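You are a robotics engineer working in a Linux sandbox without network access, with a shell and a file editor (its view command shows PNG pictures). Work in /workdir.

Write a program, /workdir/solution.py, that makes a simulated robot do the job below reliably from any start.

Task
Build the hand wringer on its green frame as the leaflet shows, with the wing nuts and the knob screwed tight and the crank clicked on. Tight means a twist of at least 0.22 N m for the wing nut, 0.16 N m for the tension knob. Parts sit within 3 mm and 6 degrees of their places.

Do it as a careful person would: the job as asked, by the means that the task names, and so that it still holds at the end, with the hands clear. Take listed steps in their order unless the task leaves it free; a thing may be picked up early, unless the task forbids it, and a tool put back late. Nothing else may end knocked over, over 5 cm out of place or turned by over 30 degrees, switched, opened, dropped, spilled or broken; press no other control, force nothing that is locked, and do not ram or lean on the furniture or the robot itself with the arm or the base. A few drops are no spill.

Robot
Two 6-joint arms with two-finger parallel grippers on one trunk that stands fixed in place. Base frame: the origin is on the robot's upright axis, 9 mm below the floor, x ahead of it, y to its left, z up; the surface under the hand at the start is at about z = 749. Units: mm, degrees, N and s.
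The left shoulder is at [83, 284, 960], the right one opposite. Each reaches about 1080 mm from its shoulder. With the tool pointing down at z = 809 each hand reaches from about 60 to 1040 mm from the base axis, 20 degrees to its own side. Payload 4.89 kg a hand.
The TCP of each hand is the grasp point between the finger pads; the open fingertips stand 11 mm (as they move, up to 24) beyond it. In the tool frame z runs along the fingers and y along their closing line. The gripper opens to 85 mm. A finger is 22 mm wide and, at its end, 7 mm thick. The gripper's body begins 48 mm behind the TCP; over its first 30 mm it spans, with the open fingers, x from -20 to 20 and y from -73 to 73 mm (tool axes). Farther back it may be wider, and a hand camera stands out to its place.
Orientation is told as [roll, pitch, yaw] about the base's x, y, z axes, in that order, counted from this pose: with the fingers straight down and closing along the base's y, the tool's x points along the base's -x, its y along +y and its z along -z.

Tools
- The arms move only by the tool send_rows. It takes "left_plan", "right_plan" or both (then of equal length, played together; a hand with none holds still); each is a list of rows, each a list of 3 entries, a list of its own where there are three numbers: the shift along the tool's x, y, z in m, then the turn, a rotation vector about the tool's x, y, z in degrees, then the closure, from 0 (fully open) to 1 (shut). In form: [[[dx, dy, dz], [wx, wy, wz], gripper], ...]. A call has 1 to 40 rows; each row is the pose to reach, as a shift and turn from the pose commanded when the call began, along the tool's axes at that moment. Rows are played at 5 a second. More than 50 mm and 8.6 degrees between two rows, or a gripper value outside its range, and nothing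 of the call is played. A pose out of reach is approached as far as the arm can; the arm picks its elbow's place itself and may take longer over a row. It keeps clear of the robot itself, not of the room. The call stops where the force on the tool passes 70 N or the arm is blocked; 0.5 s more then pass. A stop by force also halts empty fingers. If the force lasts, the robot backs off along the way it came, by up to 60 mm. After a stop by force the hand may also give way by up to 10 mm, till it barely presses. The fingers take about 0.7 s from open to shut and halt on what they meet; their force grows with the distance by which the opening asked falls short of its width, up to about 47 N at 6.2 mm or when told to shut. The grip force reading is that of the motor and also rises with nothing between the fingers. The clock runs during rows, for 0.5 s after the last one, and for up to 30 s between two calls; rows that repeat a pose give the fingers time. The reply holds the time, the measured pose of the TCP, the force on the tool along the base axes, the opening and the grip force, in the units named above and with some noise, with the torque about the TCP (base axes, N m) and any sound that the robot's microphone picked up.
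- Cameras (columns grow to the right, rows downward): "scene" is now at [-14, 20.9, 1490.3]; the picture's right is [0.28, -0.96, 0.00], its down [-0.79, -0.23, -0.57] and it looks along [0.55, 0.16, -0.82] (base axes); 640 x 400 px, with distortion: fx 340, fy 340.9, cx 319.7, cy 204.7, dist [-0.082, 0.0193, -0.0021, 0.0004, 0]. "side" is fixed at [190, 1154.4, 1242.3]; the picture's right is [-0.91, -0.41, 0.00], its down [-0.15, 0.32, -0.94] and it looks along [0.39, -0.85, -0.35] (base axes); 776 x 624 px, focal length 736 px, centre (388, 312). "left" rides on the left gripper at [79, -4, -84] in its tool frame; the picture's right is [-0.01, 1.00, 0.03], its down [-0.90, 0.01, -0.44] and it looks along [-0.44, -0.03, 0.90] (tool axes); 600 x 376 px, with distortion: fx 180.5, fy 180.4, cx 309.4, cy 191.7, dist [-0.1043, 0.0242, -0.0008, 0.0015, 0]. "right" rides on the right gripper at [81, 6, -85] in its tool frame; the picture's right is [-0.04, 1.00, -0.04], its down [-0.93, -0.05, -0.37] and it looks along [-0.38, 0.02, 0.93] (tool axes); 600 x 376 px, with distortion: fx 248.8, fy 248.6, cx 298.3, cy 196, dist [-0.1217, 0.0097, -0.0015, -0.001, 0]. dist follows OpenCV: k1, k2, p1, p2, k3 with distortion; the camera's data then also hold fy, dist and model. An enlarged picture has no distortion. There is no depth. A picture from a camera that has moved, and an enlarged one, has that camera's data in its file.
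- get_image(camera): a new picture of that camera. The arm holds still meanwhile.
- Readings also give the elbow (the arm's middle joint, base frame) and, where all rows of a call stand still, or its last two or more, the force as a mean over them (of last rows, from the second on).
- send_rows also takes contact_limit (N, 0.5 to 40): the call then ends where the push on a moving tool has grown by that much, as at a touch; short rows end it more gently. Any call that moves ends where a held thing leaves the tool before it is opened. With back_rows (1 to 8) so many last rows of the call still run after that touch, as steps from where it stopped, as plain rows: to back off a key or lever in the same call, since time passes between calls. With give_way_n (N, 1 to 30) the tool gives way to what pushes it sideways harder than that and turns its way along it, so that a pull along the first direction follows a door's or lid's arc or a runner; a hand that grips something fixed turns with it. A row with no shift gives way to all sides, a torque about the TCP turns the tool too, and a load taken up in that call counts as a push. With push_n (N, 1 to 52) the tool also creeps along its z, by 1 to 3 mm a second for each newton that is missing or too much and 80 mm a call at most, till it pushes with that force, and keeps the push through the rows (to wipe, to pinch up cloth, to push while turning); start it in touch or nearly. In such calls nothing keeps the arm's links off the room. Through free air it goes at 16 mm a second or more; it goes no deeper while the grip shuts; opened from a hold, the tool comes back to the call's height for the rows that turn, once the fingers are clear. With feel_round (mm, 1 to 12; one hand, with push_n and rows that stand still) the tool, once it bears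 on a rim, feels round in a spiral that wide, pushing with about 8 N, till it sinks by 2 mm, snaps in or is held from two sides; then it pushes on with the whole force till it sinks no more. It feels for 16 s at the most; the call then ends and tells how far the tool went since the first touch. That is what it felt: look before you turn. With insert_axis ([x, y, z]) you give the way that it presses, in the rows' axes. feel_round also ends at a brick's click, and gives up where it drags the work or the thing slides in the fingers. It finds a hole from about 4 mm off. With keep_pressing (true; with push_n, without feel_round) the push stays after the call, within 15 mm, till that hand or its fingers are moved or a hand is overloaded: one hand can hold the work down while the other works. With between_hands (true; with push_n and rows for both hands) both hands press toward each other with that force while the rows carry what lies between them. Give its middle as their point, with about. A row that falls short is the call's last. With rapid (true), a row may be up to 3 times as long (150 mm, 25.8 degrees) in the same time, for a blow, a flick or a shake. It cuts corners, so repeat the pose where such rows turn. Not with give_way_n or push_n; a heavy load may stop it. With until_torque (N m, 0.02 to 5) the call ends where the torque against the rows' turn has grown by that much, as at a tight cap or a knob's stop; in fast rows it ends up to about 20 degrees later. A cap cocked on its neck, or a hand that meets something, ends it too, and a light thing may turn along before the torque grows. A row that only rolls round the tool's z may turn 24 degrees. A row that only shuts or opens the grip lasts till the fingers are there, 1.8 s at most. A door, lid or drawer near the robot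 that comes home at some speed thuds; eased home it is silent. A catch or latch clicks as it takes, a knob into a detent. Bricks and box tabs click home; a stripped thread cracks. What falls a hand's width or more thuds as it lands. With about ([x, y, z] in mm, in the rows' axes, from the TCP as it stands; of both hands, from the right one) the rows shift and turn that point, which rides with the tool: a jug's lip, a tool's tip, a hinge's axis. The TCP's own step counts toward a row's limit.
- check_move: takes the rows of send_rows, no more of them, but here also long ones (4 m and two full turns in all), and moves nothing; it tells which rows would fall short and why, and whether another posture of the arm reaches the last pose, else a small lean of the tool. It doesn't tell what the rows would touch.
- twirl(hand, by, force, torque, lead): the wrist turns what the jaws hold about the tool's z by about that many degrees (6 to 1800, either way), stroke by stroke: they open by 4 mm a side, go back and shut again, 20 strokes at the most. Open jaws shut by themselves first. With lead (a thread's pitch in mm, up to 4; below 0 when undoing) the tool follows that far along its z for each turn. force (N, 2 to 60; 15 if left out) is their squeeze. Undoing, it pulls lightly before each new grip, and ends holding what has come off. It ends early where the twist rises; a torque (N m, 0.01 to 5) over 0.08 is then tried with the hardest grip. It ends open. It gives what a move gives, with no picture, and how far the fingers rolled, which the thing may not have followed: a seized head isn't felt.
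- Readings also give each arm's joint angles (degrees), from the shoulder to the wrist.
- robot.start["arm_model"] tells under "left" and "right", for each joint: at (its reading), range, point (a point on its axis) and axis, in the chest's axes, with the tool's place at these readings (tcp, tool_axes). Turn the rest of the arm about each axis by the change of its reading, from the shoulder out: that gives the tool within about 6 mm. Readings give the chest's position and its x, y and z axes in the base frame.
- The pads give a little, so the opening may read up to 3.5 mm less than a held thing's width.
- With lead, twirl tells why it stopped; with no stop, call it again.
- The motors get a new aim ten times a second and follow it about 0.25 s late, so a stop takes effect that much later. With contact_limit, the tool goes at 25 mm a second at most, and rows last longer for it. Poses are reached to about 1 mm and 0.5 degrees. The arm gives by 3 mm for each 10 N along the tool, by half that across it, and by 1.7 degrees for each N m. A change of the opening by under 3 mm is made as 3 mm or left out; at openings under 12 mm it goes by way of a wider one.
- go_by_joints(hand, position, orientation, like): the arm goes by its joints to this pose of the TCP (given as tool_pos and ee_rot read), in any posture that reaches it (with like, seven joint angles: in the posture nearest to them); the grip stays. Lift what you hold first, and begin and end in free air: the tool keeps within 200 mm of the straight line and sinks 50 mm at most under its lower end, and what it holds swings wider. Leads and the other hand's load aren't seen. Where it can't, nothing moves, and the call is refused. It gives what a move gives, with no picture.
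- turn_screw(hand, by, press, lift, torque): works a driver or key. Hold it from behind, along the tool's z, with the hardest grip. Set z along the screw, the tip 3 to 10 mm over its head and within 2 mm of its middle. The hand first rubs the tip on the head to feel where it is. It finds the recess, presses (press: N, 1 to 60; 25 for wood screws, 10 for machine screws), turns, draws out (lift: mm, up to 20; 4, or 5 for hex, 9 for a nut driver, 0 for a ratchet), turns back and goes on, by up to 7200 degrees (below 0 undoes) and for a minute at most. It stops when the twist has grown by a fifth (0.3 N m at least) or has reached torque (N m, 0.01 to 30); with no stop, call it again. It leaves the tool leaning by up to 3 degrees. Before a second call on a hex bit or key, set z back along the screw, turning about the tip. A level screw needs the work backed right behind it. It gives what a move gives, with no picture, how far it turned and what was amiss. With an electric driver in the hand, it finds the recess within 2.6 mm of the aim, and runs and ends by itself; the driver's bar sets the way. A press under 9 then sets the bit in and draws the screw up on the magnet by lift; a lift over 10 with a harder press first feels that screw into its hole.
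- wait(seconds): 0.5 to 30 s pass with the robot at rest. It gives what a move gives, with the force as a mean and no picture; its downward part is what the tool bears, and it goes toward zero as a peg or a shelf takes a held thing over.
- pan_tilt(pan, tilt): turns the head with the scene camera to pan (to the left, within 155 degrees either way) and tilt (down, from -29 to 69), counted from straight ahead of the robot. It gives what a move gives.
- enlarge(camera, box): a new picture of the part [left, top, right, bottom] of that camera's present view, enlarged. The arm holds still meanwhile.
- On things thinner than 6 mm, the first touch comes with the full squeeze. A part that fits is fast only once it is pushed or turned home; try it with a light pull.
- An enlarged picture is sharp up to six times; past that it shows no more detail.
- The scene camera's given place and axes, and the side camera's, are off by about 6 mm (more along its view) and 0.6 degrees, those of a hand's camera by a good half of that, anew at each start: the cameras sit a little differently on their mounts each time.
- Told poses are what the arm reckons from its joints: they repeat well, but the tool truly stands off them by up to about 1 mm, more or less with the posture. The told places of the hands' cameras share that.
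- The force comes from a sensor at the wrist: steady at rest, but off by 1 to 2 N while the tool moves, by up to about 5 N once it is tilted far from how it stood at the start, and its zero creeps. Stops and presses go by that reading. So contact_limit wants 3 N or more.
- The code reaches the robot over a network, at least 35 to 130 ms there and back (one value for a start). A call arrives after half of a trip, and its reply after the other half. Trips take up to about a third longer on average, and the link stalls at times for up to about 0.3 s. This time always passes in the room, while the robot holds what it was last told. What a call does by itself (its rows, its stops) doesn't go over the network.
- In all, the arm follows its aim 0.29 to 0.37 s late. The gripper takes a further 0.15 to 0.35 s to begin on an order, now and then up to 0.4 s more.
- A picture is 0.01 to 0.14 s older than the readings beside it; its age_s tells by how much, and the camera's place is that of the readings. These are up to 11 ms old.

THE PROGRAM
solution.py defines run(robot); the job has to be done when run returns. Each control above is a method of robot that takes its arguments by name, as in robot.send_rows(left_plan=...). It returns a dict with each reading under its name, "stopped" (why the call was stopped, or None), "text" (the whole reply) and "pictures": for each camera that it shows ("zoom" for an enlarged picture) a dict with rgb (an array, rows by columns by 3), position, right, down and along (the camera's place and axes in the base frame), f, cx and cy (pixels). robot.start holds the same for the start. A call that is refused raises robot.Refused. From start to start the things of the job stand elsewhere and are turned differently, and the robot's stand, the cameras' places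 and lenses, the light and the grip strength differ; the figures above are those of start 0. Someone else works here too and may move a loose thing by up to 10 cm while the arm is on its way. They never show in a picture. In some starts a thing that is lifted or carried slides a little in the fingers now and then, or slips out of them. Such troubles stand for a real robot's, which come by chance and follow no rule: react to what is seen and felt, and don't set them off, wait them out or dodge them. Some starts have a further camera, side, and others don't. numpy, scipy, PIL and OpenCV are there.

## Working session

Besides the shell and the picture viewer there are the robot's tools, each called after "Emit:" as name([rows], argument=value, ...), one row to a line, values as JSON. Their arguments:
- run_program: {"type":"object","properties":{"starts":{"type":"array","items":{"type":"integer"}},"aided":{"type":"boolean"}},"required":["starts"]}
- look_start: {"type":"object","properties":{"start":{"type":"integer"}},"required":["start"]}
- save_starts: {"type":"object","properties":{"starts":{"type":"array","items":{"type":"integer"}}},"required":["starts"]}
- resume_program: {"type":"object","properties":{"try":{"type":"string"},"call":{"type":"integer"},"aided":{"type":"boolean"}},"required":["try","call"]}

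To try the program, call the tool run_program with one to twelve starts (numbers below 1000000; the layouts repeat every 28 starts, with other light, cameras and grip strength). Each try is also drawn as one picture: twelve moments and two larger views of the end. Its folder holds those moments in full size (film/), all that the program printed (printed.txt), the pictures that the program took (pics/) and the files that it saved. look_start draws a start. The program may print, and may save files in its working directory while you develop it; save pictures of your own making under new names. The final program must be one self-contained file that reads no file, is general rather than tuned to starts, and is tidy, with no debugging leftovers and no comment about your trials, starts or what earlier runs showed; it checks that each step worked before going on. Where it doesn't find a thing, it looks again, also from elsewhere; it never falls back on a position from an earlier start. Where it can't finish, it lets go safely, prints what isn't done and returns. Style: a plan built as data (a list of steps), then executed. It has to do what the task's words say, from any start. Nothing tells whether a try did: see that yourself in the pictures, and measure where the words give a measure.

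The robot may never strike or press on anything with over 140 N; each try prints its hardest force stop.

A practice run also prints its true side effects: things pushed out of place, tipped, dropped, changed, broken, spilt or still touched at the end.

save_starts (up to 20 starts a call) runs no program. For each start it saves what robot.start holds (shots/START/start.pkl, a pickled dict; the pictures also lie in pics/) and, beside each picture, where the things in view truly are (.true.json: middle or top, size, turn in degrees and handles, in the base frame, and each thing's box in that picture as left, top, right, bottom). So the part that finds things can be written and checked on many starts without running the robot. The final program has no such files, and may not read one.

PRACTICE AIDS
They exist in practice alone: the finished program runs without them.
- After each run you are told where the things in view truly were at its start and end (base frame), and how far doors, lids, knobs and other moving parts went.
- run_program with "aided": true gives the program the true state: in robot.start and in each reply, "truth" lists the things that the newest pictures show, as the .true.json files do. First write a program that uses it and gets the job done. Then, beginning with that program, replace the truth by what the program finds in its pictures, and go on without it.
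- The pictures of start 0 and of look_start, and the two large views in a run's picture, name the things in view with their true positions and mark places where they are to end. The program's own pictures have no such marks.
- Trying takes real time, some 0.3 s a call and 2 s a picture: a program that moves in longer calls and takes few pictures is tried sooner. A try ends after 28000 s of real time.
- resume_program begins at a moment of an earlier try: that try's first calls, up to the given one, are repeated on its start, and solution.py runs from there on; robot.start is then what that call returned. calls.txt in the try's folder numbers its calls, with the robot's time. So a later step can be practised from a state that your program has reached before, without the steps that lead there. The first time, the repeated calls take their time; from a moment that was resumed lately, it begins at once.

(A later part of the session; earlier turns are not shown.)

```bash
cd /workdir/dev; cat p6_hand.py
```

```text
# ---------------------------------------------------------------- taking, turning over and setting down

MOST_LEAN = 56.0


@dataclass
class Way:
    """A way to hold a part, and where it is then brought."""
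    cost: float
    arm: Arm
    grasp: Grasp
    goal: np.ndarray = None      # the pose to which the part is first carried
    seat: np.ndarray = None      # in the frame's axes
    release: float = 0.0         # how far above the seat the hand must let go


def strain(arm, tool):
    """How awkward the pose is for the arm."""
    posture = -tool[2, 2] > math.cos(math.radians(MOST_LEAN)) and arm.posture(tool)
    if not posture or abs(posture[1]) > 168:
        return math.inf
    return max(0, -arm.side * posture[0] - 20) / 30 + abs(posture[1]) / 90 + 3 * (1 + tool[2, 2])


def tool_for(kind, pose, grasp):
    """The tool's pose for a grasp of a lying thing. The fingers close level, however a round thing has rolled."""
    if kind.round and abs(pose[2, 2]) < 0.5:
        return pose @ turn(z=wrap(heading(pose[2]) + 90 - heading(grasp.pose[:3, 1]), 180)) @ grasp.pose
    return pose @ grasp.pose


@functools.lru_cache(None)
def fits_round(kind, grasp):
    """Whether the open hand goes round the part without touching it."""
    return all(distance(gripper(round(grasp.opening)), backed(grasp.pose, k), kind.shape, UPRIGHT, 2) > 1.5 for k in (0, 15, 30))


def serves(kind, face, grasp):
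    """Whether a part on this face, on a bare table, can be taken or set down with this grasp."""
    tool = tool_for(kind, face, grasp)
    return (-tool[2, 2] > math.cos(math.radians(MOST_LEAN)) and apply(tool, gripper(round(grasp.width)).corners)[:, 2].min() > 1.25
            and apply(tool, gripper(round(grasp.opening)).corners)[:, 2].min() > 1.25 and fits_round(kind, grasp))


@functools.lru_cache(None)
def turnings(kind):
    """The faces by way of which a part can be turned upright, the nearest to upright first. Each comes with the
    grasps that set it down on that face, and with those that take it on from there."""
    grasps = (*kind.holds, *kind.others)
    found = [(face, [g for g in grasps if serves(kind, face, g)], ()) for face in kind.faces[:1] + kind.toppling]
    left = kind.faces[1:2] + kind.tumbled
    for _ in range(3):
        useful = set(kind.holds).union(*(setting for _, setting, _ in found))
        onward = [[g for g in grasps if g in useful and any(serves(kind, face @ twin, g) for twin in kind.twins)] for face in left]
        found += [(face, [g for g in grasps if serves(kind, face, g)], taking) for face, taking in zip(left, onward) if taking]
        left = [face for face, taking in zip(left, onward) if not taking]
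    return found


def rough_grasps(thing):
    """Grasps that close on a thing any way round, just above where it lies."""
    for yaw in range(0, 180, 15):
        closing = turn(z=yaw)[:3, 0]
        reach = (thing.corners - thing.centre) @ closing
        middle, width = thing.centre + closing * (reach.min() + reach.max()) / 2, np.ptp(reach)
        for grasp in pinches([middle], closing, width, (9,), SLIGHT + HALFWAY) if width < FULL_GAP - 10 else ():
            rise = thing.corners[:, 2].min() + 1 - apply(grasp.pose, gripper(round(width / 2)).corners)[:, 2].min()
            yield Grasp(inv(thing.pose) @ lifted(grasp.pose, rise), width, grasp.cost + width / 10, 9)


class Handler(Surveyor):
    def hover(self, arm, thing, tool, gap, margin):
        """The pose behind this one from which the hand looks at the thing and comes at it; None if there is no room."""
        lengths = (0, 15, 30, 45, 60, 75, 90) + (125, 160) * bool(thing.kind.shape.radius > 70)
        free = list(itertools.takewhile(lambda T: self.is_clear(arm, [T], gap, margin, skip=[thing], floor=False),
                                        (backed(tool, length) for length in lengths)))
        return free[-1] if len(free) > 4 else None

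    def outward(self, pose):
        """The direction that leads from this pose away from the frame's side."""
        across = self.frame.pose[:3, 0]
        return across * np.sign(across @ (pose - self.frame.pose)[:3, 3])

    def lift_off(self, arm, thing, tool, grasp, margin=1.0):
        """The way by which the thing is lifted off the table, straight up or out from under the frame; or None."""
        for steps in (((0, 15), (0, 30), (0, 45)), ((0, 8), (15, 12), (30, 15), (45, 15), (60, 20), (75, 30))):
            way = [shift(*self.outward(tool) * out + Z * up) @ tool for out, up in steps]
            if self.is_clear(arm, way, grasp.width, margin, load=Load(thing, grasp, inv(grasp.pose))):
                return way
        return None

    def can_take(self, arm, thing, pose, grasp, margin=2.5):
        """If the hand has room to take the thing at this pose with this grasp, the way by which it lifts it."""
        tool = tool_for(thing.kind, pose, grasp)
        return (apply(tool, gripper(round(grasp.width)).corners)[:, 2].min() > self.table + margin - 1.25
                and fits_round(thing.kind, grasp) and self.hover(arm, thing, tool, grasp.opening, margin) is not None
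                and self.lift_off(arm, thing, tool, grasp, margin - 1.5))

    def takes(self, thing, pose, ways):
        """Those ways in which the thing can be taken, the best first, each with the twin pose that it applies to."""
        rated = [(way.cost + strain(way.arm, tool_for(thing.kind, pose @ twin, way.grasp)), way, pose @ twin)
                 for way, twin in itertools.product(ways, thing.kind.twins)]
        rated = [(cost + more, way, twin, grasp) for cost, way, twin in rated for more, grasp in ((0, way.grasp), (4, way.grasp.narrow))]
        for cost, way, twin, grasp in sorted(rated, key=lambda r: r[0]):
            lift = cost + way.cost < math.inf and self.can_take(way.arm, thing, twin, grasp)
            if lift:
                if way.goal is None or self.can_carry(way.arm, thing, way.goal, grasp, lift[-1]):
                    yield replace(way, grasp=grasp), twin, cost
                else:
                    way.cost = math.inf

    def free_spots(self, thing):
        """Bare places on the table for setting the thing down, the roomy and near ones first."""
        low, high = self.area.min(0), self.area.max(0)
        spots = np.array([(x, y) for x in np.arange(low[0], high[0], 20) for y in np.arange(low[1], high[1], 20)])
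        sides = ConvexHull(self.area).equations
        radius = thing.kind.shape.radius
        inside = -(spots @ sides[:, :2].T + sides[:, 2]).max(1)
        others = np.vstack([apply(t.pose, t.kind.shape.skin[::2])[:, :2] for t in self.things if t is not thing])
        room = KDTree(others).query(spots)[0]
        detour = np.linalg.norm(spots - thing.centre[:2], axis=1) + np.linalg.norm(spots - self.frame.centre[:2], axis=1)
        worth = np.minimum(room, 110) + 0.4 * np.minimum(inside, 130) - 0.08 * detour
        found = []
        for spacing, most in ((55, 6), (130, 18), (55, 28)):
            for k in np.argsort(-worth):
                if inside[k] > 0.6 * radius and room[k] > min(radius + 10, 50) and len(found) < most \
                        and all(np.linalg.norm(spots[k] - spot) > spacing for spot in found):
                    found.append(spots[k])
        return found

    def rests(self, thing, face):
        """Poses on this face in which the thing has room on the table."""
        for spot, yaw in itertools.product(self.free_spots(thing), range(0, 360, 30)):
            rest = shift(*spot, self.table) @ turn(z=yaw) @ face
            if all(distance(thing.kind.shape, lifted(rest, height), t.kind.shape, t.pose, 10) >= 10
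                   for height in (0, 65) for t in self.things if t is not thing):
                yield rest

    def can_carry(self, arm, thing, goal, grasp, tool):
        """Whether the thing, held with this grasp, can be carried to the goal from this pose of the tool."""
        return self.route(arm, tool, goal @ grasp.pose, grasp.width, Load(thing, grasp, inv(grasp.pose))) is not None

    def can_put(self, arm, thing, rest, grasp, tool):
        return (strain(arm, rest @ grasp.pose) < math.inf and self.can_take(arm, thing, rest, grasp)
                and self.is_clear(arm, [lifted(rest, height) @ grasp.pose for height in (12, 25, 40)], grasp.width, 4, skip=[thing])
                and self.can_carry(arm, thing, lifted(rest, 25), grasp, tool))

    def relay(self, thing, suits, faces):
        """How to set the thing down elsewhere, upright in a pose that suits, or else on another of these faces, nearer to
        upright: a way to take it now, the twin pose that this applies to and the new pose. None if there is no way."""
        def ways(grasps):
            return [Way(grasp.cost * 0.3, arm, grasp) for arm in self.arms for grasp in grasps]
        for face, setting, taking in faces:
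            firsts = list(itertools.islice(self.takes(thing, thing.pose, ways(setting)), 40))
            for rest in self.rests(thing, face) if firsts else ():
                if suits(rest) if face is thing.kind.faces[0] else not taking or next(self.takes(thing, rest, ways(taking)), None):
                    for way, twin, _ in firsts:
                        if self.can_put(way.arm, thing, rest, way.grasp, lifted(tool_for(thing.kind, twin, way.grasp), 45)):
                            return way, twin, rest
        return None

    def locate(self, arm, thing, reaches=(10, 7, 4, 3, 2, 1, 0.6)):
        """Measures a lying thing anew from where the hand is; returns whether it is there."""
        picture = arm.look(thing.corners)
        screens = self.screens(picture, arm, thing)
        flips = spins(180) if thing.kind in (GUARD, GREY, WHITE) and thing.pose[2, 2] > 0.99 else [UPRIGHT]      # much alike from behind
        pose, support = max((refine_lying([picture], thing.kind, thing.pose @ flip, reaches, screens, True) for flip in flips),
                            key=lambda fit: evidence(picture, thing.kind.shape, fit[0], screens) - apart(fit[0], thing.pose)[1] / 4)
        say(" locate", thing.kind.name, arm.name, support, six_of(inv(thing.pose) @ pose))
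        case("locate", self, arm, picture, thing, thing.pose, pose)
        if support < 0.5:
            return False
        thing.pose = pose
        return True

    def pick(self, arm, thing, grasp):
        name = thing.kind.name
        self.go(arm, self.hover(arm, thing, tool_for(thing.kind, thing.pose, grasp), grasp.opening, 2.5), grasp.opening)
        if not self.locate(arm, thing):
            thing.state = "lost"
            raise Trouble("the %s is not where it was" % name)
        lift, tool = self.can_take(arm, thing, thing.pose, grasp, 0.5), tool_for(thing.kind, thing.pose, grasp)
        if not lift or apart(tool, arm.pose)[1] > 40:
            raise Trouble("the %s has to be taken in another way" % name)
        arm.move(backed(tool, 42))
        touched = arm.feel_to(tool, 7, 5)
        if not touched and thing.kind is NUT and abs(thing.pose[2, 2]) < 0.3:      # a wing's tip may lie on the table
            arm.feel_to(lifted(tool, -7), 4, 1)
            arm.set_gap(grasp.width - 5)
        if not touched and arm.gap > grasp.width - 4:
            arm.set_gap(0)
        say(" grip", touched, arm.gap, grasp.width, six_of(inv(tool) @ arm.pose), arm.force)
        if touched or abs(arm.gap - grasp.width) > 4 or not self.locate(arm, thing, (3, 2, 1, 0.6)):
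            thing.state = "lost"
            arm.set_gap(max(grasp.opening, arm.gap + 5))
            arm.retreat(70)
            raise Trouble("the fingers did not close on the " + name)
        arm.load, thing.state = Load(thing, grasp, inv(arm.pose) @ thing.pose, arm.gap), "held"
        arm.follow(lift)

    def measure_load(self, arm, also=()):
        """Measures how the load lies in the fingers, where it may have sunk and swung; returns the picture,
        which also holds the other points."""
        load = arm.load
        shape = load.thing.kind.shape
        picture = arm.look(np.vstack([apply(arm.pose @ load.pose, shape.corners), *also]), 15)
        screens = self.screens(picture, arm)
        pads = shift(z=fingertip(arm.gap) - 6)
        ray, down = unit(pads[:3, 3] - arm.mount[:3, 3]), -arm.pose[2, :3]
        if load.thing.kind is SPRING:      # its coils show neither a slight tilt nor its distance well
            spread, tilts = (0.3, 0.3, 3, 0.05, 0.05, 0.05, 6), (0,)
        else:
            roll = 10 if load.thing.kind is CRANK else 0.5      # about its round handle
            spread, tilts = (1 + 2 * abs(down[0]), 0.5, 4, roll, 20, 0.7, 1), np.arange(-45, 46, min(5, 170 / shape.radius))

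        def held(x):
            return pads @ motion(x[:6]) @ inv(pads) @ load.pose

        def place(x, _):
            return inv(arm.mount) @ shift(*ray * x[6]) @ held(x)
        guesses = sorted((np.r_[down * sunk, 0, tilt, 0, 0] for sunk in (0, 3, 6, 9) for tilt in tilts),
                         key=lambda x: promise(picture, shape, place(x, picture), screens[-1:]))[-4:]
        fits = [fit_edges([picture], shape, place, spread, (3, 2, 1, 0.6), screens, x) for x in [0] + guesses]
        fit = max(fits, key=lambda fit: fit.merit + 0.03 * (fit is fits[0]))
        fit = shaken(fit, [picture], shape, place, spread, screens)
        say(" in hand", [round(float(f.merit), 2) for f in fits + [fit]], fit.support, fit.x, truth(self, load.thing, arm.pose @ held(fit.x)))
        case("held", self, arm, picture, load.thing, picture.tool @ load.pose, picture.tool @ held(fit.x))
        if fit.support > 0.45:
            load.pose = held(fit.x)
        return picture

    def bring(self, arm, pose):
        """Carries the load to this pose; a long one is first checked well above it, as its ends may have swung."""
        load = arm.load
        radius = load.thing.kind.shape.radius
        if radius > 45 and self.is_clear(arm, [load.tool_at(lifted(pose, 0.6 * radius))], arm.gap, 2, load=load):
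            self.go(arm, load.tool_at(lifted(pose, 0.6 * radius)))
            self.measure_load(arm)
        if not self.is_clear(arm, [load.tool_at(pose)], arm.gap, 0.5):
            raise Trouble("the %s has slid too far in the fingers" % load.thing.kind.name)
        self.go(arm, load.tool_at(pose))

    def let_go(self, arm, state, back=50, ease=None):
        load, arm.load = arm.load, None
        load.thing.pose, load.thing.state = arm.pose @ load.pose, state
        arm.set_gap(load.gap + (ease or load.grasp.slack))
        say(" let go", arm.gap, arm.force, arm.reply.get("heard"))
        arm.retreat(back)

    def set_down(self, arm, rest):
        load = arm.load
        self.bring(arm, lifted(rest, 25))
        self.measure_load(arm)
        arm.feel_to(load.tool_at(lifted(rest, 25)), 10, 5)
        if not arm.feel_to(load.tool_at(lifted(rest, 5)), 5, 5):
            arm.feel_to(load.tool_at(lifted(rest, -1.5)), 4, 1.5)
        say(" set down", six_of(inv(rest) @ arm.pose @ load.pose), arm.force)
        self.let_go(arm, "loose")
        load.thing.pose = rest

    def draw_out(self, thing):
        """Pinches a cramped thing any way round and draws it away from the frame; returns whether there was a way."""
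        ways = [(grasp.cost + strain(arm, thing.pose @ grasp.pose), arm, grasp) for grasp in rough_grasps(thing) for arm in self.arms]
        for (cost, arm, grasp), veer in itertools.product(sorted(ways, key=lambda way: way[0]), (0, -25, 25, -50, 50, -80, 80)):
            tool, load = thing.pose @ grasp.pose, Load(thing, grasp, inv(grasp.pose))
            steps = [shift(*apply(turn(z=veer), self.outward(tool)) * length + 4 * Z) for length in range(0, 106, 15)]
            hover = self.hover(arm, thing, tool, grasp.opening, 1.5) if cost < math.inf else None
            if hover is not None and self.is_clear(arm, [step @ tool for step in steps[1:]], grasp.opening, 1, load=load):
                say("draw out", thing.kind.name, arm.name, grasp.width, grasp.cost, veer)
                self.go(arm, hover, grasp.opening)
                if self.locate(arm, thing):
                    tool = shift(*(thing.pose @ grasp.pose - tool)[:2, 3]) @ tool
                    thing.state = "lost"
                    arm.move(backed(tool, 42))
                    arm.feel_to(tool, 6, 5)
                    arm.set_gap(0)
                    arm.follow([step @ arm.aim for step in steps], contact_limit=12)
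                    thing.pose = arm.pose @ load.pose
                    arm.set_gap(grasp.opening)
                    arm.retreat(70)
                self.things.remove(thing)
                self.find_again(thing.kind, thing.centre)
                return True
        return False

    def rearrange(self, things, ways):
        """Moves one of the things so that it can be taken in one of the ways, or else moves a part out of its way."""
        aims = [(thing, lambda rest, thing=thing: next(self.takes(thing, rest, ways), None), turnings(thing.kind)) for thing in things]
        neighbours = [(distance(other.kind.shape, other.pose, thing.kind.shape, thing.pose, 60), thing, other) for thing in things
                      for other in self.things if other.state == "loose" and other is not thing and other.kind.others]
        aims += [(other, lambda rest, thing=thing: apart(rest, thing.pose)[0] > 200, turnings(other.kind)[:1])
                 for gap, thing, other in sorted(neighbours, key=lambda n: n[0]) if gap < 60]
        for thing, suits, faces in aims:
            move = self.relay(thing, suits, faces)
            if move:
                way, thing.pose, rest = move
                say("relay", thing.kind.name, way.arm.name, way.grasp.width, way.grasp.slack, way.grasp.cost, rest[:3, 3], rest[2, :3])
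                self.pick(way.arm, thing, way.grasp)
                self.set_down(way.arm, rest)
                if not self.locate(way.arm, thing):
                    self.things.remove(thing)
                    self.find_again(thing.kind, thing.centre)
                return
        if not any(self.draw_out(thing) for thing in things):
            for thing in things:
                thing.state = "lost"
            raise Trouble("there is no room to take the " + things[0].kind.name)

    def fetch(self, kind, ways):
        """Gets a part of this kind into a hand in one of the ways, and returns that way."""
        if not ways:
            raise Trouble("no hand gets to the place of the " + kind.name)
        for _ in range(5):
            if not self.of(kind, "loose") and not self.find_again(kind, self.frame.centre):
                raise Trouble("no %s is in sight" % kind.name)
            direct = [(thing, *take) for thing in self.of(kind, "loose") for take in itertools.islice(self.takes(thing, thing.pose, ways), 1)]
            if direct:
                thing, way, thing.pose, _ = min(direct, key=lambda d: d[3])
                self.pick(way.arm, thing, way.grasp)
                return way
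            self.rearrange(self.of(kind, "loose"), ways)
        raise Trouble("the %s does not come to lie as it should" % kind.name)

    def free_hand(self, arm):
        """After some trouble: sets down what the hand still holds, and gets it clear of everything."""
        load, arm.load = arm.load, None
        arm.follow([arm.aim], 0 if load else None, settle=3)
        if load and arm.gap > 1.5:
            arm.load, load.gap, load.grasp, thing = load, arm.gap, Grasp(inv(load.pose), arm.gap), load.thing
            rests = itertools.chain([thing.pose] * (thing.kind is not NUT), self.rests(thing, thing.kind.faces[0]))
            self.set_down(arm, next((rest for rest in rests if self.can_put(arm, thing, rest, load.grasp, arm.aim)), thing.pose))
            return
        if load:
            load.thing.pose, load.thing.state = arm.pose @ load.pose, "lost"
        elif arm.closure == 1 and arm.gap > 1.5:
            arm.set_gap(arm.gap + 12)
        if not self.is_clear(arm, [arm.aim], FULL_GAP, 8):
            arm.feel_to(backed(arm.aim, 50), 15, 5)

    def leave_load(self, arm):
        """Lowers what the hand still holds till something bears it, and lets go."""
        if arm.load:
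            arm.feel_to(lifted(arm.aim, self.table - arm.aim[2, 3]), 5, 5)
            self.let_go(arm, "lost")
```

```bash
cd /workdir/dev; cat p5_world.py x_dev.py
```

```text
# ---------------------------------------------------------------- what stands where, and the ways between

@dataclass(eq=False)
class Thing:
    kind: Kind
    pose: np.ndarray
    state: str = "loose"      # or "held", "lost", "fitted", "fixed"

    @property
    def corners(self):
        return apply(self.pose, self.kind.shape.corners)

    @property
    def centre(self):
        return apply(self.pose, self.kind.shape.centre)


@dataclass
class Load:
    thing: Thing
    grasp: Grasp
    pose: np.ndarray          # of the thing, in the tool's axes
    gap: float = 0.0

    def tool_at(self, pose):
        """The tool's pose that brings the thing to this pose."""
        spin = heading((self.grasp.pose @ self.pose)[:3, 0]) if self.thing.kind.round else 0
        return pose @ turn(z=spin) @ inv(self.pose)


def lifted(pose, height):
    return shift(z=height) @ pose


def backed(tool, length):
    return tool @ shift(z=-length)


def lean_and_yaw(tool):
    """The tool's orientation as a lean from straight down, after a turn about the upright."""
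    axis = np.cross(-Z, tool[:3, 2])
    lean = unit(axis) * math.degrees(math.atan2(np.linalg.norm(axis), -tool[2, 2]))
    return lean, heading(-(turn(*-lean) @ tool)[:3, 0])


def eased(arm, tool, most):
    """The tool's pose, leaned about its fingertips by as little as brings it within reach."""
    tips, axis = shift(*apply(tool, 15 * Z)), unit(np.cross(tool[:3, 3] - arm.shoulder, Z))
    leaned = (tips @ turn(*axis * angle) @ inv(tips) @ tool for angle in np.arange(0, most, 0.5))
    return next((pose for pose in leaned if arm.posture(pose)), tool)


BENCH_HEIGHT = 745.0      # a first guess, till the frame is found
MOST_LEEWAY = 70


class World:
    LINK_RADIUS = 62.0

    def __init__(self, robot):
        self.robot = robot
        self.arms = [Arm(robot, "left"), Arm(robot, "right")]
        self.things = []
        self.frame = None

    @property
    def table(self):
        return self.frame.pose[2, 3] if self.frame else BENCH_HEIGHT

    def of(self, kind, state=None):
        return [thing for thing in self.things if thing.kind is kind and state in (None, thing.state)]

    def screens(self, picture, arm=None, but=None):
        """What may hide a thing in this picture."""
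        near = [(t.kind.shape, t.pose) for t in self.things if t is not but and t.state != "held"]
        return near + ([arm.screen(picture)] if arm else [])

    def clearance(self, arm, tool, gap, load=None, skip=(), limit=25.0, floor=True):
        """How far the hand, its arm and its load keep from everything, up to the limit; None if out of reach."""
        posture = arm.posture(tool)
        if posture is None:
            return None
        links = posture[2]
        bodies = [(gripper(round(gap)), tool)] + ([(load.thing.kind.shape, tool @ load.pose)] if load else [])
        if floor:
            limit = min(limit, min(apply(T, s.corners)[:, 2].min() for s, T in bodies) - self.table + 1)
        limit = min(limit, links[:, 2].min() - self.LINK_RADIUS - self.table)
        for thing in self.things:
            if thing.state != "held" and thing not in skip and not (load and thing is load.thing):
                for shape, pose in bodies:
                    limit = distance(shape, pose, thing.kind.shape, thing.pose, limit)
                near = links[np.linalg.norm(links - thing.centre, axis=1) < thing.kind.shape.radius + 80]
                if len(near):
                    skin = apply(thing.pose, thing.kind.shape.skin[::3])
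                    limit = min(limit, np.linalg.norm(near[:, None] - skin, axis=2).min() - self.LINK_RADIUS,
                                -thing.kind.shape.depth(apply(inv(thing.pose), near)).max() + 25)
        return limit

    def is_clear(self, arm, tools, gap, margin, **more):
        for tool in tools:
            room = self.clearance(arm, tool, gap, limit=margin, **more)
            if room is None or room < margin:
                return False
        return True

    def sweep(self, arm, A, B, height):
        """Up from A to the height, across to over B and down; the wrist keeps away from its stop."""
        (lean_a, yaw_a), (lean_b, yaw_b) = lean_and_yaw(A), lean_and_yaw(B)
        ends = [arm.posture(T) for T in (A, B)]
        yaw_a, yaw_b = (yaw if end is None else end[0] + end[1] + wrap(yaw - end[0] - end[1])
                        for yaw, end in zip((yaw_a, yaw_b), ends))
        a, b = np.r_[A[:2, 3], max(height, A[2, 3]), lean_a, yaw_a], np.r_[B[:2, 3], max(height, B[2, 3]), lean_b, yaw_b]
        n = max(1, math.ceil(np.linalg.norm((b - a)[:3]) / 40),
                math.ceil((np.linalg.norm(lean_b - lean_a) + abs(yaw_b - yaw_a)) / 8))
        across = [shift(*v[:3]) @ turn(*v[3:6]) @ turn(z=v[6]) @ DOWN for v in np.linspace(a, b, n + 1)]
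        rise = between(A, across[0]) if height > A[2, 3] + 0.5 else []
        sink = between(across[-1], B) if height > B[2, 3] + 0.5 else []
        return rise, across, sink

    def straight_route(self, arm, A, B, gap, load):
        """A low, clear way for the tool up from A, straight across and down to B, or None."""
        room = [self.clearance(arm, T, gap, load) for T in (A, B)]
        if room[1] is None or (room[0] is None and arm.leeway < MOST_LEEWAY):
            return None
        room = [-99 if r is None else min(r - 1.5, 12) for r in room]
        low, high = sorted((A[2, 3], B[2, 3]))

        @functools.lru_cache(None)
        def free_above(end, height):
            return room[end] == -99 or self.is_clear(arm, [lifted((A, B)[end], height)], gap, min(room[end], 2.5), load=load)
        for height in np.r_[np.arange(high, max(high + 1, self.table + 480), 30), np.arange(high - 50, low - 50, -50)]:
            rise, across, sink = self.sweep(arm, A, B, height)
            postures = [arm.posture(T) for T in across[1:]]
            spun = [posture[1] for posture in postures if posture]
            halves = [T for a, b in zip(across[:-1], across[1:]) for T in between(a, b, 21, 4.2)]
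            if all(postures) and np.abs(spun).max() < 174 and (np.abs(np.diff(spun)) < 60).all() \
                    and all(free_above(end, h) for end in (0, 1) for h in range(15, int(height - (A, B)[end][2, 3]) + 1, 15)) \
                    and self.is_clear(arm, halves[:-1], gap, max(room) if np.linalg.norm((A - B)[:2, 3]) > 80 else min(room), load=load):
                return rise + across[1:] + sink
        return None

    def route(self, arm, A, B, gap, load=None):
        """A clear way from A to B, if need be with a step away from the frame or round by the robot's side; or None."""
        way, outward = self.straight_route(arm, A, B, gap, load), self.frame.pose[:3, 0] if self.frame else X
        if way or arm.posture(B) is None:
            return way
        asides = [shift(*outward * length) @ T for length in (-35, 35, -70, 70) for T in (A, B)]
        rounds = [upright_tool(x, arm.side * y, self.table + 350) for x, y in ((470, 250), (400, 60), (560, 480))]
        overs = [eased(arm, upright_tool(*T[:2, 3], self.table + height, lean_and_yaw(T)[1]), 40) for height in (310, 370) for T in (A, B)]
        for via in [backed(A, 60), backed(B, 60)] + overs + asides[:4] + rounds + asides[4:]:
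            first = self.is_clear(arm, [via], gap, 4, load=load) and self.straight_route(arm, A, via, gap, load)
            second = first and self.straight_route(arm, via, B, gap, load)
            if second:
                return first + second
        return None

    def way_to(self, arm, goal, gap=None):
        """A clear way from where the hand is, if need be one that is less easy for the arm; or None."""
        way = None
        for leeway in (0, 15, 35, MOST_LEEWAY):
            arm.leeway = leeway
            way = way or self.route(arm, arm.aim, goal, max(arm.gap, gap or 0, 0), arm.load)
        arm.leeway = 0
        return way

    def park_pose(self, arm):
        return upright_tool(330, arm.side * 740, self.table + 380, arm.side * 45)

    def go(self, arm, goal, gap=None):
        """Takes the tool to the goal, with the other arm out of the way."""
        other = self.arms[1 - self.arms.index(arm)]
        if goal is not None and apart(other.pose, self.park_pose(other))[0] > 20:
            self.go(other, None)
        goal = self.park_pose(arm) if goal is None else goal
        roomy = self.way_to(arm, goal, gap)
        way = roomy or self.way_to(arm, goal)
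        if way is None:
            raise Trouble("no clear way for the %s arm" % arm.name)
        arm.follow(way, gap if roomy else None, settle=2)
        if not roomy:
            arm.set_gap(gap)
        if 3 < apart(arm.pose, goal)[0] < 60:
            arm.settle_at(goal)
        if apart(arm.pose, goal)[0] > 8:
            arm.barred.append(backed(goal, arm.hand)[:3, 3])
            raise Trouble("the %s arm fell short" % arm.name)

# ---- dev helpers
import pickle, os, time
from PIL import Image
np.set_printoptions(precision=2, suppress=True, linewidth=200)
import builtins
def say(*a):
    a=[round(float(v),2) if isinstance(v,(float,np.floating)) else v for v in a]
    if os.environ.get('OFFLINE'): builtins.print(*a)
    else:
        with open('log.txt','a') as f: builtins.print(*a,file=f)
def print(*a,**k):
    builtins.print(*a,**k)
    if not os.environ.get('OFFLINE'): say(*a)
def case(what,w,arm,p,thing,before,after):
    dbg(what+' '+thing.kind.name,p,[(thing.kind.shape,after)])
    with open('cases.pkl','ab') as f: pickle.dump(dict(what=what,n=w.robot._n,arm=arm.name,gap=arm.gap,cam=p.pose,tool=p.tool,kind=thing.kind.name,before=before,after=after,truth=w.robot._truth,things=[(t.kind.name,t.pose,t.state) for t in w.things if t is not thing]),f)
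def draw(p, items, scale=1, rot=True):
    im=cv2.resize(p.rgb,None,fx=scale,fy=scale,interpolation=cv2.INTER_CUBIC).copy()
    for shape,T in items:
        idx,uv,n,o=shown_edges(p,shape,inv(p.pose)@T,most=1500)
        for q,oo in zip(uv,o):
            q=(q+0.5)*scale-0.5
            cv2.circle(im,(int(q[0]*16),int(q[1]*16)),10,(255,0,255) if oo else (0,255,255),-1,cv2.LINE_AA,4)
    return np.ascontiguousarray(im[::-1,::-1] if rot else im)
_n=[0]
def dbg(name,p,items=()):
    Image.fromarray(draw(p,items,rot=p.tool is not None)).save(f'd{_n[0]:03d}_{name.replace(" ","_")}.jpg',quality=90)
T0=time.time()
class Counted:
    """counts calls and remembers the last truth"""
    def __init__(s,robot,n=0): s._r=robot; s._n=n; s.start=robot.start; s.Refused=robot.Refused; s._truth=None; s._clock=0
    def __getattr__(s,k):
        f=getattr(s._r,k)
        def call(**a):
            s._n+=1; _n[0]=s._n
            r=f(**a); s._clock=r.get('clock',s._clock)
            if r.get('truth') and k in ('enlarge','get_image'): s._truth=r['truth']
            if r.get('heard'): say('  HEARD',s._n,r['heard'])
            return r
        return call
def truth(w,thing,pose):
    """true middle minus the believed one (base axes), where the aid is on"""
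    T=getattr(w.robot,'_truth',None)
    if isinstance(T,dict): T=T.get('things')
    c=apply(pose,thing.kind.shape.corners); c=(c.min(0)+c.max(0))/2
    d=[np.array(t['centre'])-c for t in T or [] if t.get('name')==thing.kind.name and 'centre' in t]
    return 'TRUE%s'%min(d,key=np.linalg.norm).round(1) if d else ''
def surveyed(w):
    save_state(w,'cal')
    pickle.dump({'pics':KEPT,'things':[(t.kind.name,t.pose,t.state) for t in w.things]},open('sweep.pkl','wb'))
    say('SURVEY',w.robot._n,w.robot._clock,round(time.time()-T0),round(time.process_time()))
def save_state(w,name):
    st=dict(things=[(t.kind.name,t.pose,t.state) for t in w.things],arms=[(a.mount,a.told_mount,a.closure,None if a.load is None else (w.things.index(a.load.thing),a.load.grasp.pose,a.load.grasp.width,a.load.pose),dict(rgb=a.view.rgb,f=a.view.f[0],fy=a.view.f[1],cx=a.view.centre[0],cy=a.view.centre[1],dist=a.view.dist),a.aim,a.doubt) for a in w.arms],n=w.robot._n,area=w.area)
    pickle.dump(st,open(f'state_{name}.pkl','wb'))
def load_state(robot,path,start,cls=None):
    st=pickle.load(open(path,'rb')); robot=Counted(robot,st['n'])
    class Fake:
        def __getattr__(s,k): return getattr(robot,k)
    f=Fake(); f.start=pickle.load(open(f'/workdir/shots/{start}/start.pkl','rb'))
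    w=(cls or Builder)(f); w.robot=robot; w.area=st['area']
    K={k.name:k for k in globals().values() if isinstance(k,Kind)}
    w.things=[Thing(K[n],p,s) for n,p,s in st['things']]; w.frame=[t for t in w.things if t.kind is FRAME][0]
    rep=robot.wait(seconds=0.5)
    for a,(m,tm,c,l,v,aim,doubt) in zip(w.arms,st['arms']):
        a.robot=robot; a.mount,a.told_mount,a.closure=m,tm,c; a.read(rep); a.aim,a.doubt=aim,doubt
        a.view=Picture(v,np.eye(4))
        if l: a.load=Load(w.things[l[0]],Grasp(l[1],l[2]),l[3])
    return w
def side(w,pts,name,cam='side',margin=20,items=()):
    v=Picture(w.robot.get_image(camera=cam)['pictures'][cam]) if not hasattr(w,'_v'+cam) else getattr(w,'_v'+cam)
    setattr(w,'_v'+cam,v)
    dbg(name,Picture(enlarged(w.robot,cam,v,pts,margin)),items)
KEPT=[]
def pdict(p): return dict(rgb=p.rgb,f=p.f[0],fy=p.f[1],cx=p.centre[0],cy=p.centre[1],dist=p.dist,pose=p.pose,tool=p.tool)
def keep(cam,p,**more): KEPT.append(dict(pdict(p),cam=cam,**more))
def skipped(w,step):
    print('SKIPPED',step.kind.name); w.finish(); return True
def inspected(w,views,thing,guess):
    ims=[]
    for v in views:
        p=v.source; uv=p.project(thing.corners); c=(uv.min(0)+uv.max(0))/2; h=max(np.ptp(uv,axis=0).max()/2*1.5,30); s=150/h
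        im=draw(p,[(thing.kind.shape,thing.pose)],s,False); M=np.float32([[1,0,150-(c[0]+.5)*s],[0,1,150-(c[1]+.5)*s]])
        ims.append(cv2.warpAffine(im,M,(300,300))[::-1,::-1])
    Image.fromarray(np.hstack(ims)).save(f'd{_n[0]:03d}_inspect_{thing.kind.name.replace(" ","_")}.jpg',quality=90)
    with open('inspect.pkl','ab') as f: pickle.dump(dict(n=w.robot._n,kind=thing.kind.name,guess=guess,after=thing.pose,pics=[pdict(v.source) for v in views],truth=w.robot._truth,things=[(t.kind.name,t.pose,t.state) for t in w.things if t is not thing]),f)
```

```bash
cd /workdir/dev; cat p5b_survey.py
```

```text
# ---------------------------------------------------------------- looking round

MOUNT_SPREAD = (3, 3, 5, 0.35, 0.35, 0.35)


def variety(tools):
    """How much the orientations of these poses differ, about all axes."""
    turns = np.array([tool[:3, :3] for tool in tools])
    turns -= turns.mean(0)
    return round(np.linalg.det(np.einsum("kij,kil->jl", turns, turns) + 0.01 * np.eye(3)), 9)


class Surveyor(World):
    def viewpoints(self, arm, target, length, leans=(0, 18, 36), margin=25):
        """The tool's poses from which its camera, at that length, has the target well clear of the fingers."""
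        aim = arm.mount[:3, 3] + length * np.array([-0.26, 0, 0.966])
        for yaw, lean in itertools.product(sorted(range(-150, 181, 30), key=abs), leans):
            tool = shift(*target) @ turn(z=yaw) @ turn(y=-lean) @ DOWN @ shift(*-aim)
            if self.is_clear(arm, [tool], FULL_GAP, margin) and abs(arm.posture(tool)[1]) < 160:
                yield tool

    def overhead(self, picture, space, arm=None, but=None):
        return Overhead(picture, space, self.screens(picture, arm, but))

    def find_frame(self):
        """Finds the frame and the leaflet roughly, with the head's camera."""
        for arm in self.arms:
            self.go(arm, None, FULL_GAP)
        space = box((350, 1150), (-400, 600), (self.table, self.table + 260))
        for pan, tilt in ((12, 50), (-5, 42), (25, 56)):
            self.robot.pan_tilt(pan=pan, tilt=tilt)
            view = self.overhead(Picture(self.robot.get_image(camera="scene")["pictures"]["scene"]), space)
            keep("scene", view.source)
            for kind, least in ((FRAME, 0.4), (LEAFLET, 0.28)):
                if not self.of(kind):
                    self.things += [Thing(kind, pose, "fixed") for _, pose, _ in search([view], [kind], [], (least,))]
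            if len(self.things) == 2:
                break
        if not self.of(FRAME):
            raise Trouble("the frame is not in sight")
        self.frame = self.of(FRAME)[0]

    def mount_by_pads(self, arm):
        """How the hand's camera sits, going by where it shows the open pads; and that fit's merit."""
        picture = Picture(self.robot.get_image(camera=arm.name)["pictures"][arm.name])

        def place(x, _):
            return inv(arm.told_mount @ motion(x))
        fit = max((fit_edges([picture], PADS, place, MOUNT_SPREAD, (3, 2, 1.2, 0.8), start=np.r_[start, 0, 0, 0])
                   for start in box((-6, -2, 2, 6), (-6, -2, 2, 6), (-8, 0, 8))), key=lambda fit: fit.merit)
        say("pads", arm.name, fit.merit, fit.x)
        return arm.told_mount @ motion(fit.x), fit.merit

    def view_frame(self, arm):
        """Pictures of the frame from all round, each with its arm and with the frame's pose in the camera's axes."""
        choice, tools, views, merit = list(self.viewpoints(arm, self.frame.centre, 390, margin=40)), [], [], 0
        while choice and len(tools) < 4:
            tools.append(choice.pop(int(np.argmax([variety(tools + [tool]) for tool in choice]))))
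        for tool in sorted(tools, key=lambda T: arm.side * arm.posture(T)[1]):
            try:
                self.go(arm, tool, FULL_GAP)
            except Trouble:
                continue
            if merit < 0.92:
                arm.mount, merit = max((arm.mount, merit), self.mount_by_pads(arm), key=lambda fit: fit[1])
            picture = arm.look(self.frame.corners, 25)
            view = self.overhead(picture, self.around(self.frame.centre, 220, STUD_TOP), arm, self.frame)
            pose, ray = view.match(FRAME, [self.frame.pose], 55)[0][1], unit(self.frame.centre - picture.pose[:3, 3])
            for depth in (0, -10, 10, -20, 20):
                fit, support = refine([picture], FRAME.shape, shift(*ray * depth) @ pose, (8, 8, 8, 0.5, 0.5, 2),
                                      (8, 6, 4, 3, 2, 1.5, 1, 0.7), [arm.screen(picture)])
                if support > 0.62:
                    self.frame.pose = upright(fit)
                    views.append((picture, arm, inv(picture.pose) @ fit))
                    break
            say("frame view", arm.name, support, depth, six_of(fit))
        if len(views) < 2:
            raise Trouble("the frame does not show well enough")
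        return views

    def calibrate(self, views):
        """Finds the frame exactly, and how each hand's camera truly sits."""
        spread, middle = np.array((8, 8, 8, 2) + 2 * MOUNT_SPREAD), shift(*FRAME.shape.centre)

        def unpack(x):
            return (self.frame.pose @ motion(np.r_[x[:3], 0, 0, x[3]]),
                    {arm: arm.told_mount @ motion(six) for arm, six in zip(self.arms, x[4:].reshape(2, 6))})

        def misfit(x):
            frame, mounts = unpack(x)
            return np.concatenate(
                [x / spread] + [six_of(mounts[arm] @ inv(arm.mount)) / np.repeat((0.15, 0.5), 3) for arm in self.arms]
                + [six_of(inv(frame @ middle) @ picture.tool @ mounts[arm] @ fit @ middle) / np.repeat((0.4, 0.15), 3)
                   for picture, arm, fit in views])
        fit = least_squares(misfit, np.zeros(len(spread)), loss="soft_l1", x_scale=spread)      # dev
        say("calibrated", fit.x[4:], np.abs(fit.fun).max(), six_of(self.frame.pose))
        self.frame.pose, mounts = unpack(least_squares(misfit, np.zeros(len(spread)), loss="soft_l1", x_scale=spread).x)
        for picture, arm, _ in views:
            arm.mount = mounts[arm]
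            picture.pose = picture.tool @ arm.mount
            keep("cal", picture)

    def around(self, point, reach, height=110):
        return box(pm(reach), pm(reach), (0, height)) + [point[0], point[1], self.table]

    def look_down(self, spot, length, half, turned=0):
        """A picture of the table round the spot from above, with the arm that took it, if a hand gets there."""
        target = np.r_[spot[:2], self.table]
        for arm in sorted(self.arms, key=lambda arm: np.linalg.norm(arm.shoulder - target)):
            tools = list(itertools.islice(self.viewpoints(arm, target, length, (-10, 8, 25), 30), 4 * turned + 1))
            if tools and not arm.load and self.way_to(arm, tools[-1]):
                self.go(arm, tools[-1], FULL_GAP)
                patch = shift(*target) @ turn(z=heading(tools[-1][:3, 0]))
                picture = arm.look(apply(patch, box(pm(0.6 * half), pm(half), (0,))), 0)
                keep("sweep", picture)
                return [(picture, arm)]
        return []

    def missing(self):
        return [kind for kind in LOOSE for _ in range(kind.count - len(self.of(kind)))]

    def add_found(self, views, wanted, leasts):
        for kind, pose, score in search(views, wanted, self.screens(None), leasts):
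            self.things.append(Thing(kind, pose))
            self.things[-1].score = score

    def take_stock(self, shots):
        """Finds whatever is not yet known in the pictures, the large things first."""
        space = box((-370, 340), (-660, 620), (0, 110)) + self.frame.pose[:3, 3]
        views = [self.overhead(picture, space, arm) for picture, arm in shots]
        self.add_found(views, [kind for kind in self.missing() if kind.shape.radius > 35], (0.6, 0.47))
        rollers = self.of(GREY, "loose") + self.of(WHITE, "loose")
        if len(rollers) == 2 and not self.of(CRADLE):
            x, y, _ = (rollers[0].pose + rollers[1].pose)[:3, 3] / 2
            self.things.append(Thing(CRADLE, shift(x, y, self.table) @ turn(z=heading(rollers[0].pose[:3, 0])), "fixed"))
            for view in views:
                view.cover(CRADLE.shape, self.things[-1].pose)
        self.add_found(views, self.missing(), (0.5, 0.42))

    def place_leaflet(self, shots):
        for leaflet in self.of(LEAFLET):
            space = self.around(leaflet.centre, 260, 200)
            views = [self.overhead(picture, space, arm, leaflet) for picture, arm in shots]
            for view in views:
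                view.maps["print"] //= 10
            pivot = shift(*leaflet.centre)
            poses = [pivot @ turn(z=yaw) @ inv(pivot) @ lifted(leaflet.pose, self.table - leaflet.pose[2, 3]) for yaw in range(-10, 11, 2)]
            starts = sorted((max(view.match(LEAFLET, poses, 45), key=lambda m: m[0]) for view in views), key=lambda m: -m[0])
            fits = []
            for start in [shift(dx) @ pose for _, pose, _ in starts[:3] for dx in (0, 12)] + poses[::2]:
                fits.append(refine([view.source for view in views], LEAFLET.shape, start, (15, 15, 0.3, 0.05, 0.05, 8),
                                   (18, 12, 8, 5, 3, 2), [(FRAME.shape, self.frame.pose)]))
                if fits[-1][1] > 0.62:
                    break
            say("leaflet", [(round(f[1], 2), six_of(f[0])[[0, 1, 5]]) for f in fits])
            leaflet.pose = max(fits, key=lambda fit: fit[1])[0]

    def scan_table(self, turned=0):
        offsets = ((-160, -400), (90, -380), (-190, -20), (170, 0), (110, 400), (-160, 380))
        return [shot for offset in offsets for shot in self.look_down(self.frame.pose[:2, 3] + offset, 470 - 70 * turned, 320, turned)]

    def survey(self):
        self.find_frame()
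        views = [view for arm in self.arms for view in self.view_frame(arm)]
        self.calibrate(views)
        shots = [view[:2] for view in views] + self.scan_table()
        self.place_leaflet(shots)
        self.take_stock(shots)
        if self.missing():
            self.take_stock(self.scan_table(1))
        self.area = np.vstack([thing.corners[:, :2] for thing in self.things if thing.kind is not LEAFLET])
        say("survey", [(t.kind.name, round(t.score, 2)) for t in self.things if getattr(t, "score", 1) < 0.5], [k.name for k in self.missing()])

    def share_shown(self, eye, thing, but):
        """How much of the thing is not hidden from the eye by the others."""
        points = apply(thing.pose, thing.kind.shape.skin[::len(thing.kind.shape.skin) // 60 + 1])
        shown = np.ones(len(points), bool)
        for shape, pose in self.screens(None, but=but):
            shown &= ~shape.hides(apply(inv(pose), eye), apply(inv(pose), points))
        return shown.mean()

    def round_trip(self, thing, count, but):
        """Takes a hand to so many places round the thing from which it shows well, and yields the arm at each."""
        choices, rays, last = [], [], None
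        for arm, length in itertools.product(self.arms, thing.kind.shape.radius + np.array((190, 280, 380))):
            for tool in self.viewpoints(arm, thing.centre, length, (-10, 10, 30), 15) if not arm.load else ():
                eye = apply(tool, arm.mount[:3, 3])
                choices.append((self.share_shown(eye, thing, but) - length / 600, unit(eye - thing.centre), arm, tool))
        while choices and len(rays) < count:
            worth = [shown + 0.15 * (arm is last) + 0.8 * min([np.linalg.norm(ray - other) for other in rays] or [ray[2]])
                     for shown, ray, arm, _ in choices]
            _, ray, arm, tool = choices.pop(int(np.argmax(worth)))
            if self.way_to(arm, tool):
                self.go(arm, tool, FULL_GAP)
                rays.append(ray)
                last = arm
                yield arm

    def inspect(self, thing):
        """Looks at a thing closely, from several sides, to tell how it lies; returns whether it is what it seemed."""
        space = self.around(thing.centre, thing.kind.shape.radius + 30, 40)
        views = []
        for arm in self.round_trip(thing, 3, thing):
            picture = arm.look(space, 0)
            views.append(Overhead(picture, space, [(UPPER_FRAME, self.frame.pose), arm.screen(picture)]))
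        if not views:
            return False
        guess = thing.pose      # dev
        thing.pose, support = best_pose(views, thing.kind, thing.pose, self.backdrop(thing))
        score = rate(views, thing.kind, thing.pose)
        say(" inspect", thing.kind.name, support, score, thing.centre, thing.pose[2, :3], truth(self, thing, thing.pose))
        inspected(self, views, thing, guess)      # dev
        return support + 2 * score > 1.5

    def backdrop(self, but=None, paint=""):
        """The shapes among which a thing that has fallen is looked for; with a paint, only the frame, the leaflet
        and those of that paint."""
        return [(UPPER_FRAME if t is self.frame else t.kind.shape, t.pose) for t in self.things
                if t is not but and t.state not in ("held", "lost") and (paint in t.kind.paints or t.kind in FACING)]

    def find_again(self, kind, spot):
        """Looks for a thing that is not where it was: round that spot first, then all over the table.
        Returns whether it is found."""
        half, mirages = kind.shape.radius + 120, []
        space = box((-420, 380), (-700, 680), (0, 110)) + self.frame.pose[:3, 3]
        for look in (lambda: self.look_down(spot, 2 * half + 30, 1.6 * half) + self.look_down(spot, 440, 400, 1),
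                     self.scan_table, lambda: self.scan_table(1)):
            shots = look()
            for known in (self.backdrop(), self.backdrop(paint=kind.paints.split()[0])):
                views = [Overhead(picture, space, known + [arm.screen(picture)]) for picture, arm in shots]
                seen = sorted(sightings(views, kind, kind.faces + kind.tumbled, known, 3), key=lambda s: -s[0])
                say(" sightings", kind.name, [(round(s, 2), apply(T, kind.shape.centre)[:2].round().tolist()) for s, T in seen[:5]])
                for score, pose in seen:
                    thing = Thing(kind, pose)
                    if score > 0.38 and all(np.linalg.norm(thing.centre - other) > 25 for other in mirages):
                        mirages.append(thing.centre)
                        self.things.append(thing)
                        if self.inspect(thing):
                            return True
                        self.things.remove(thing)
        return False
```

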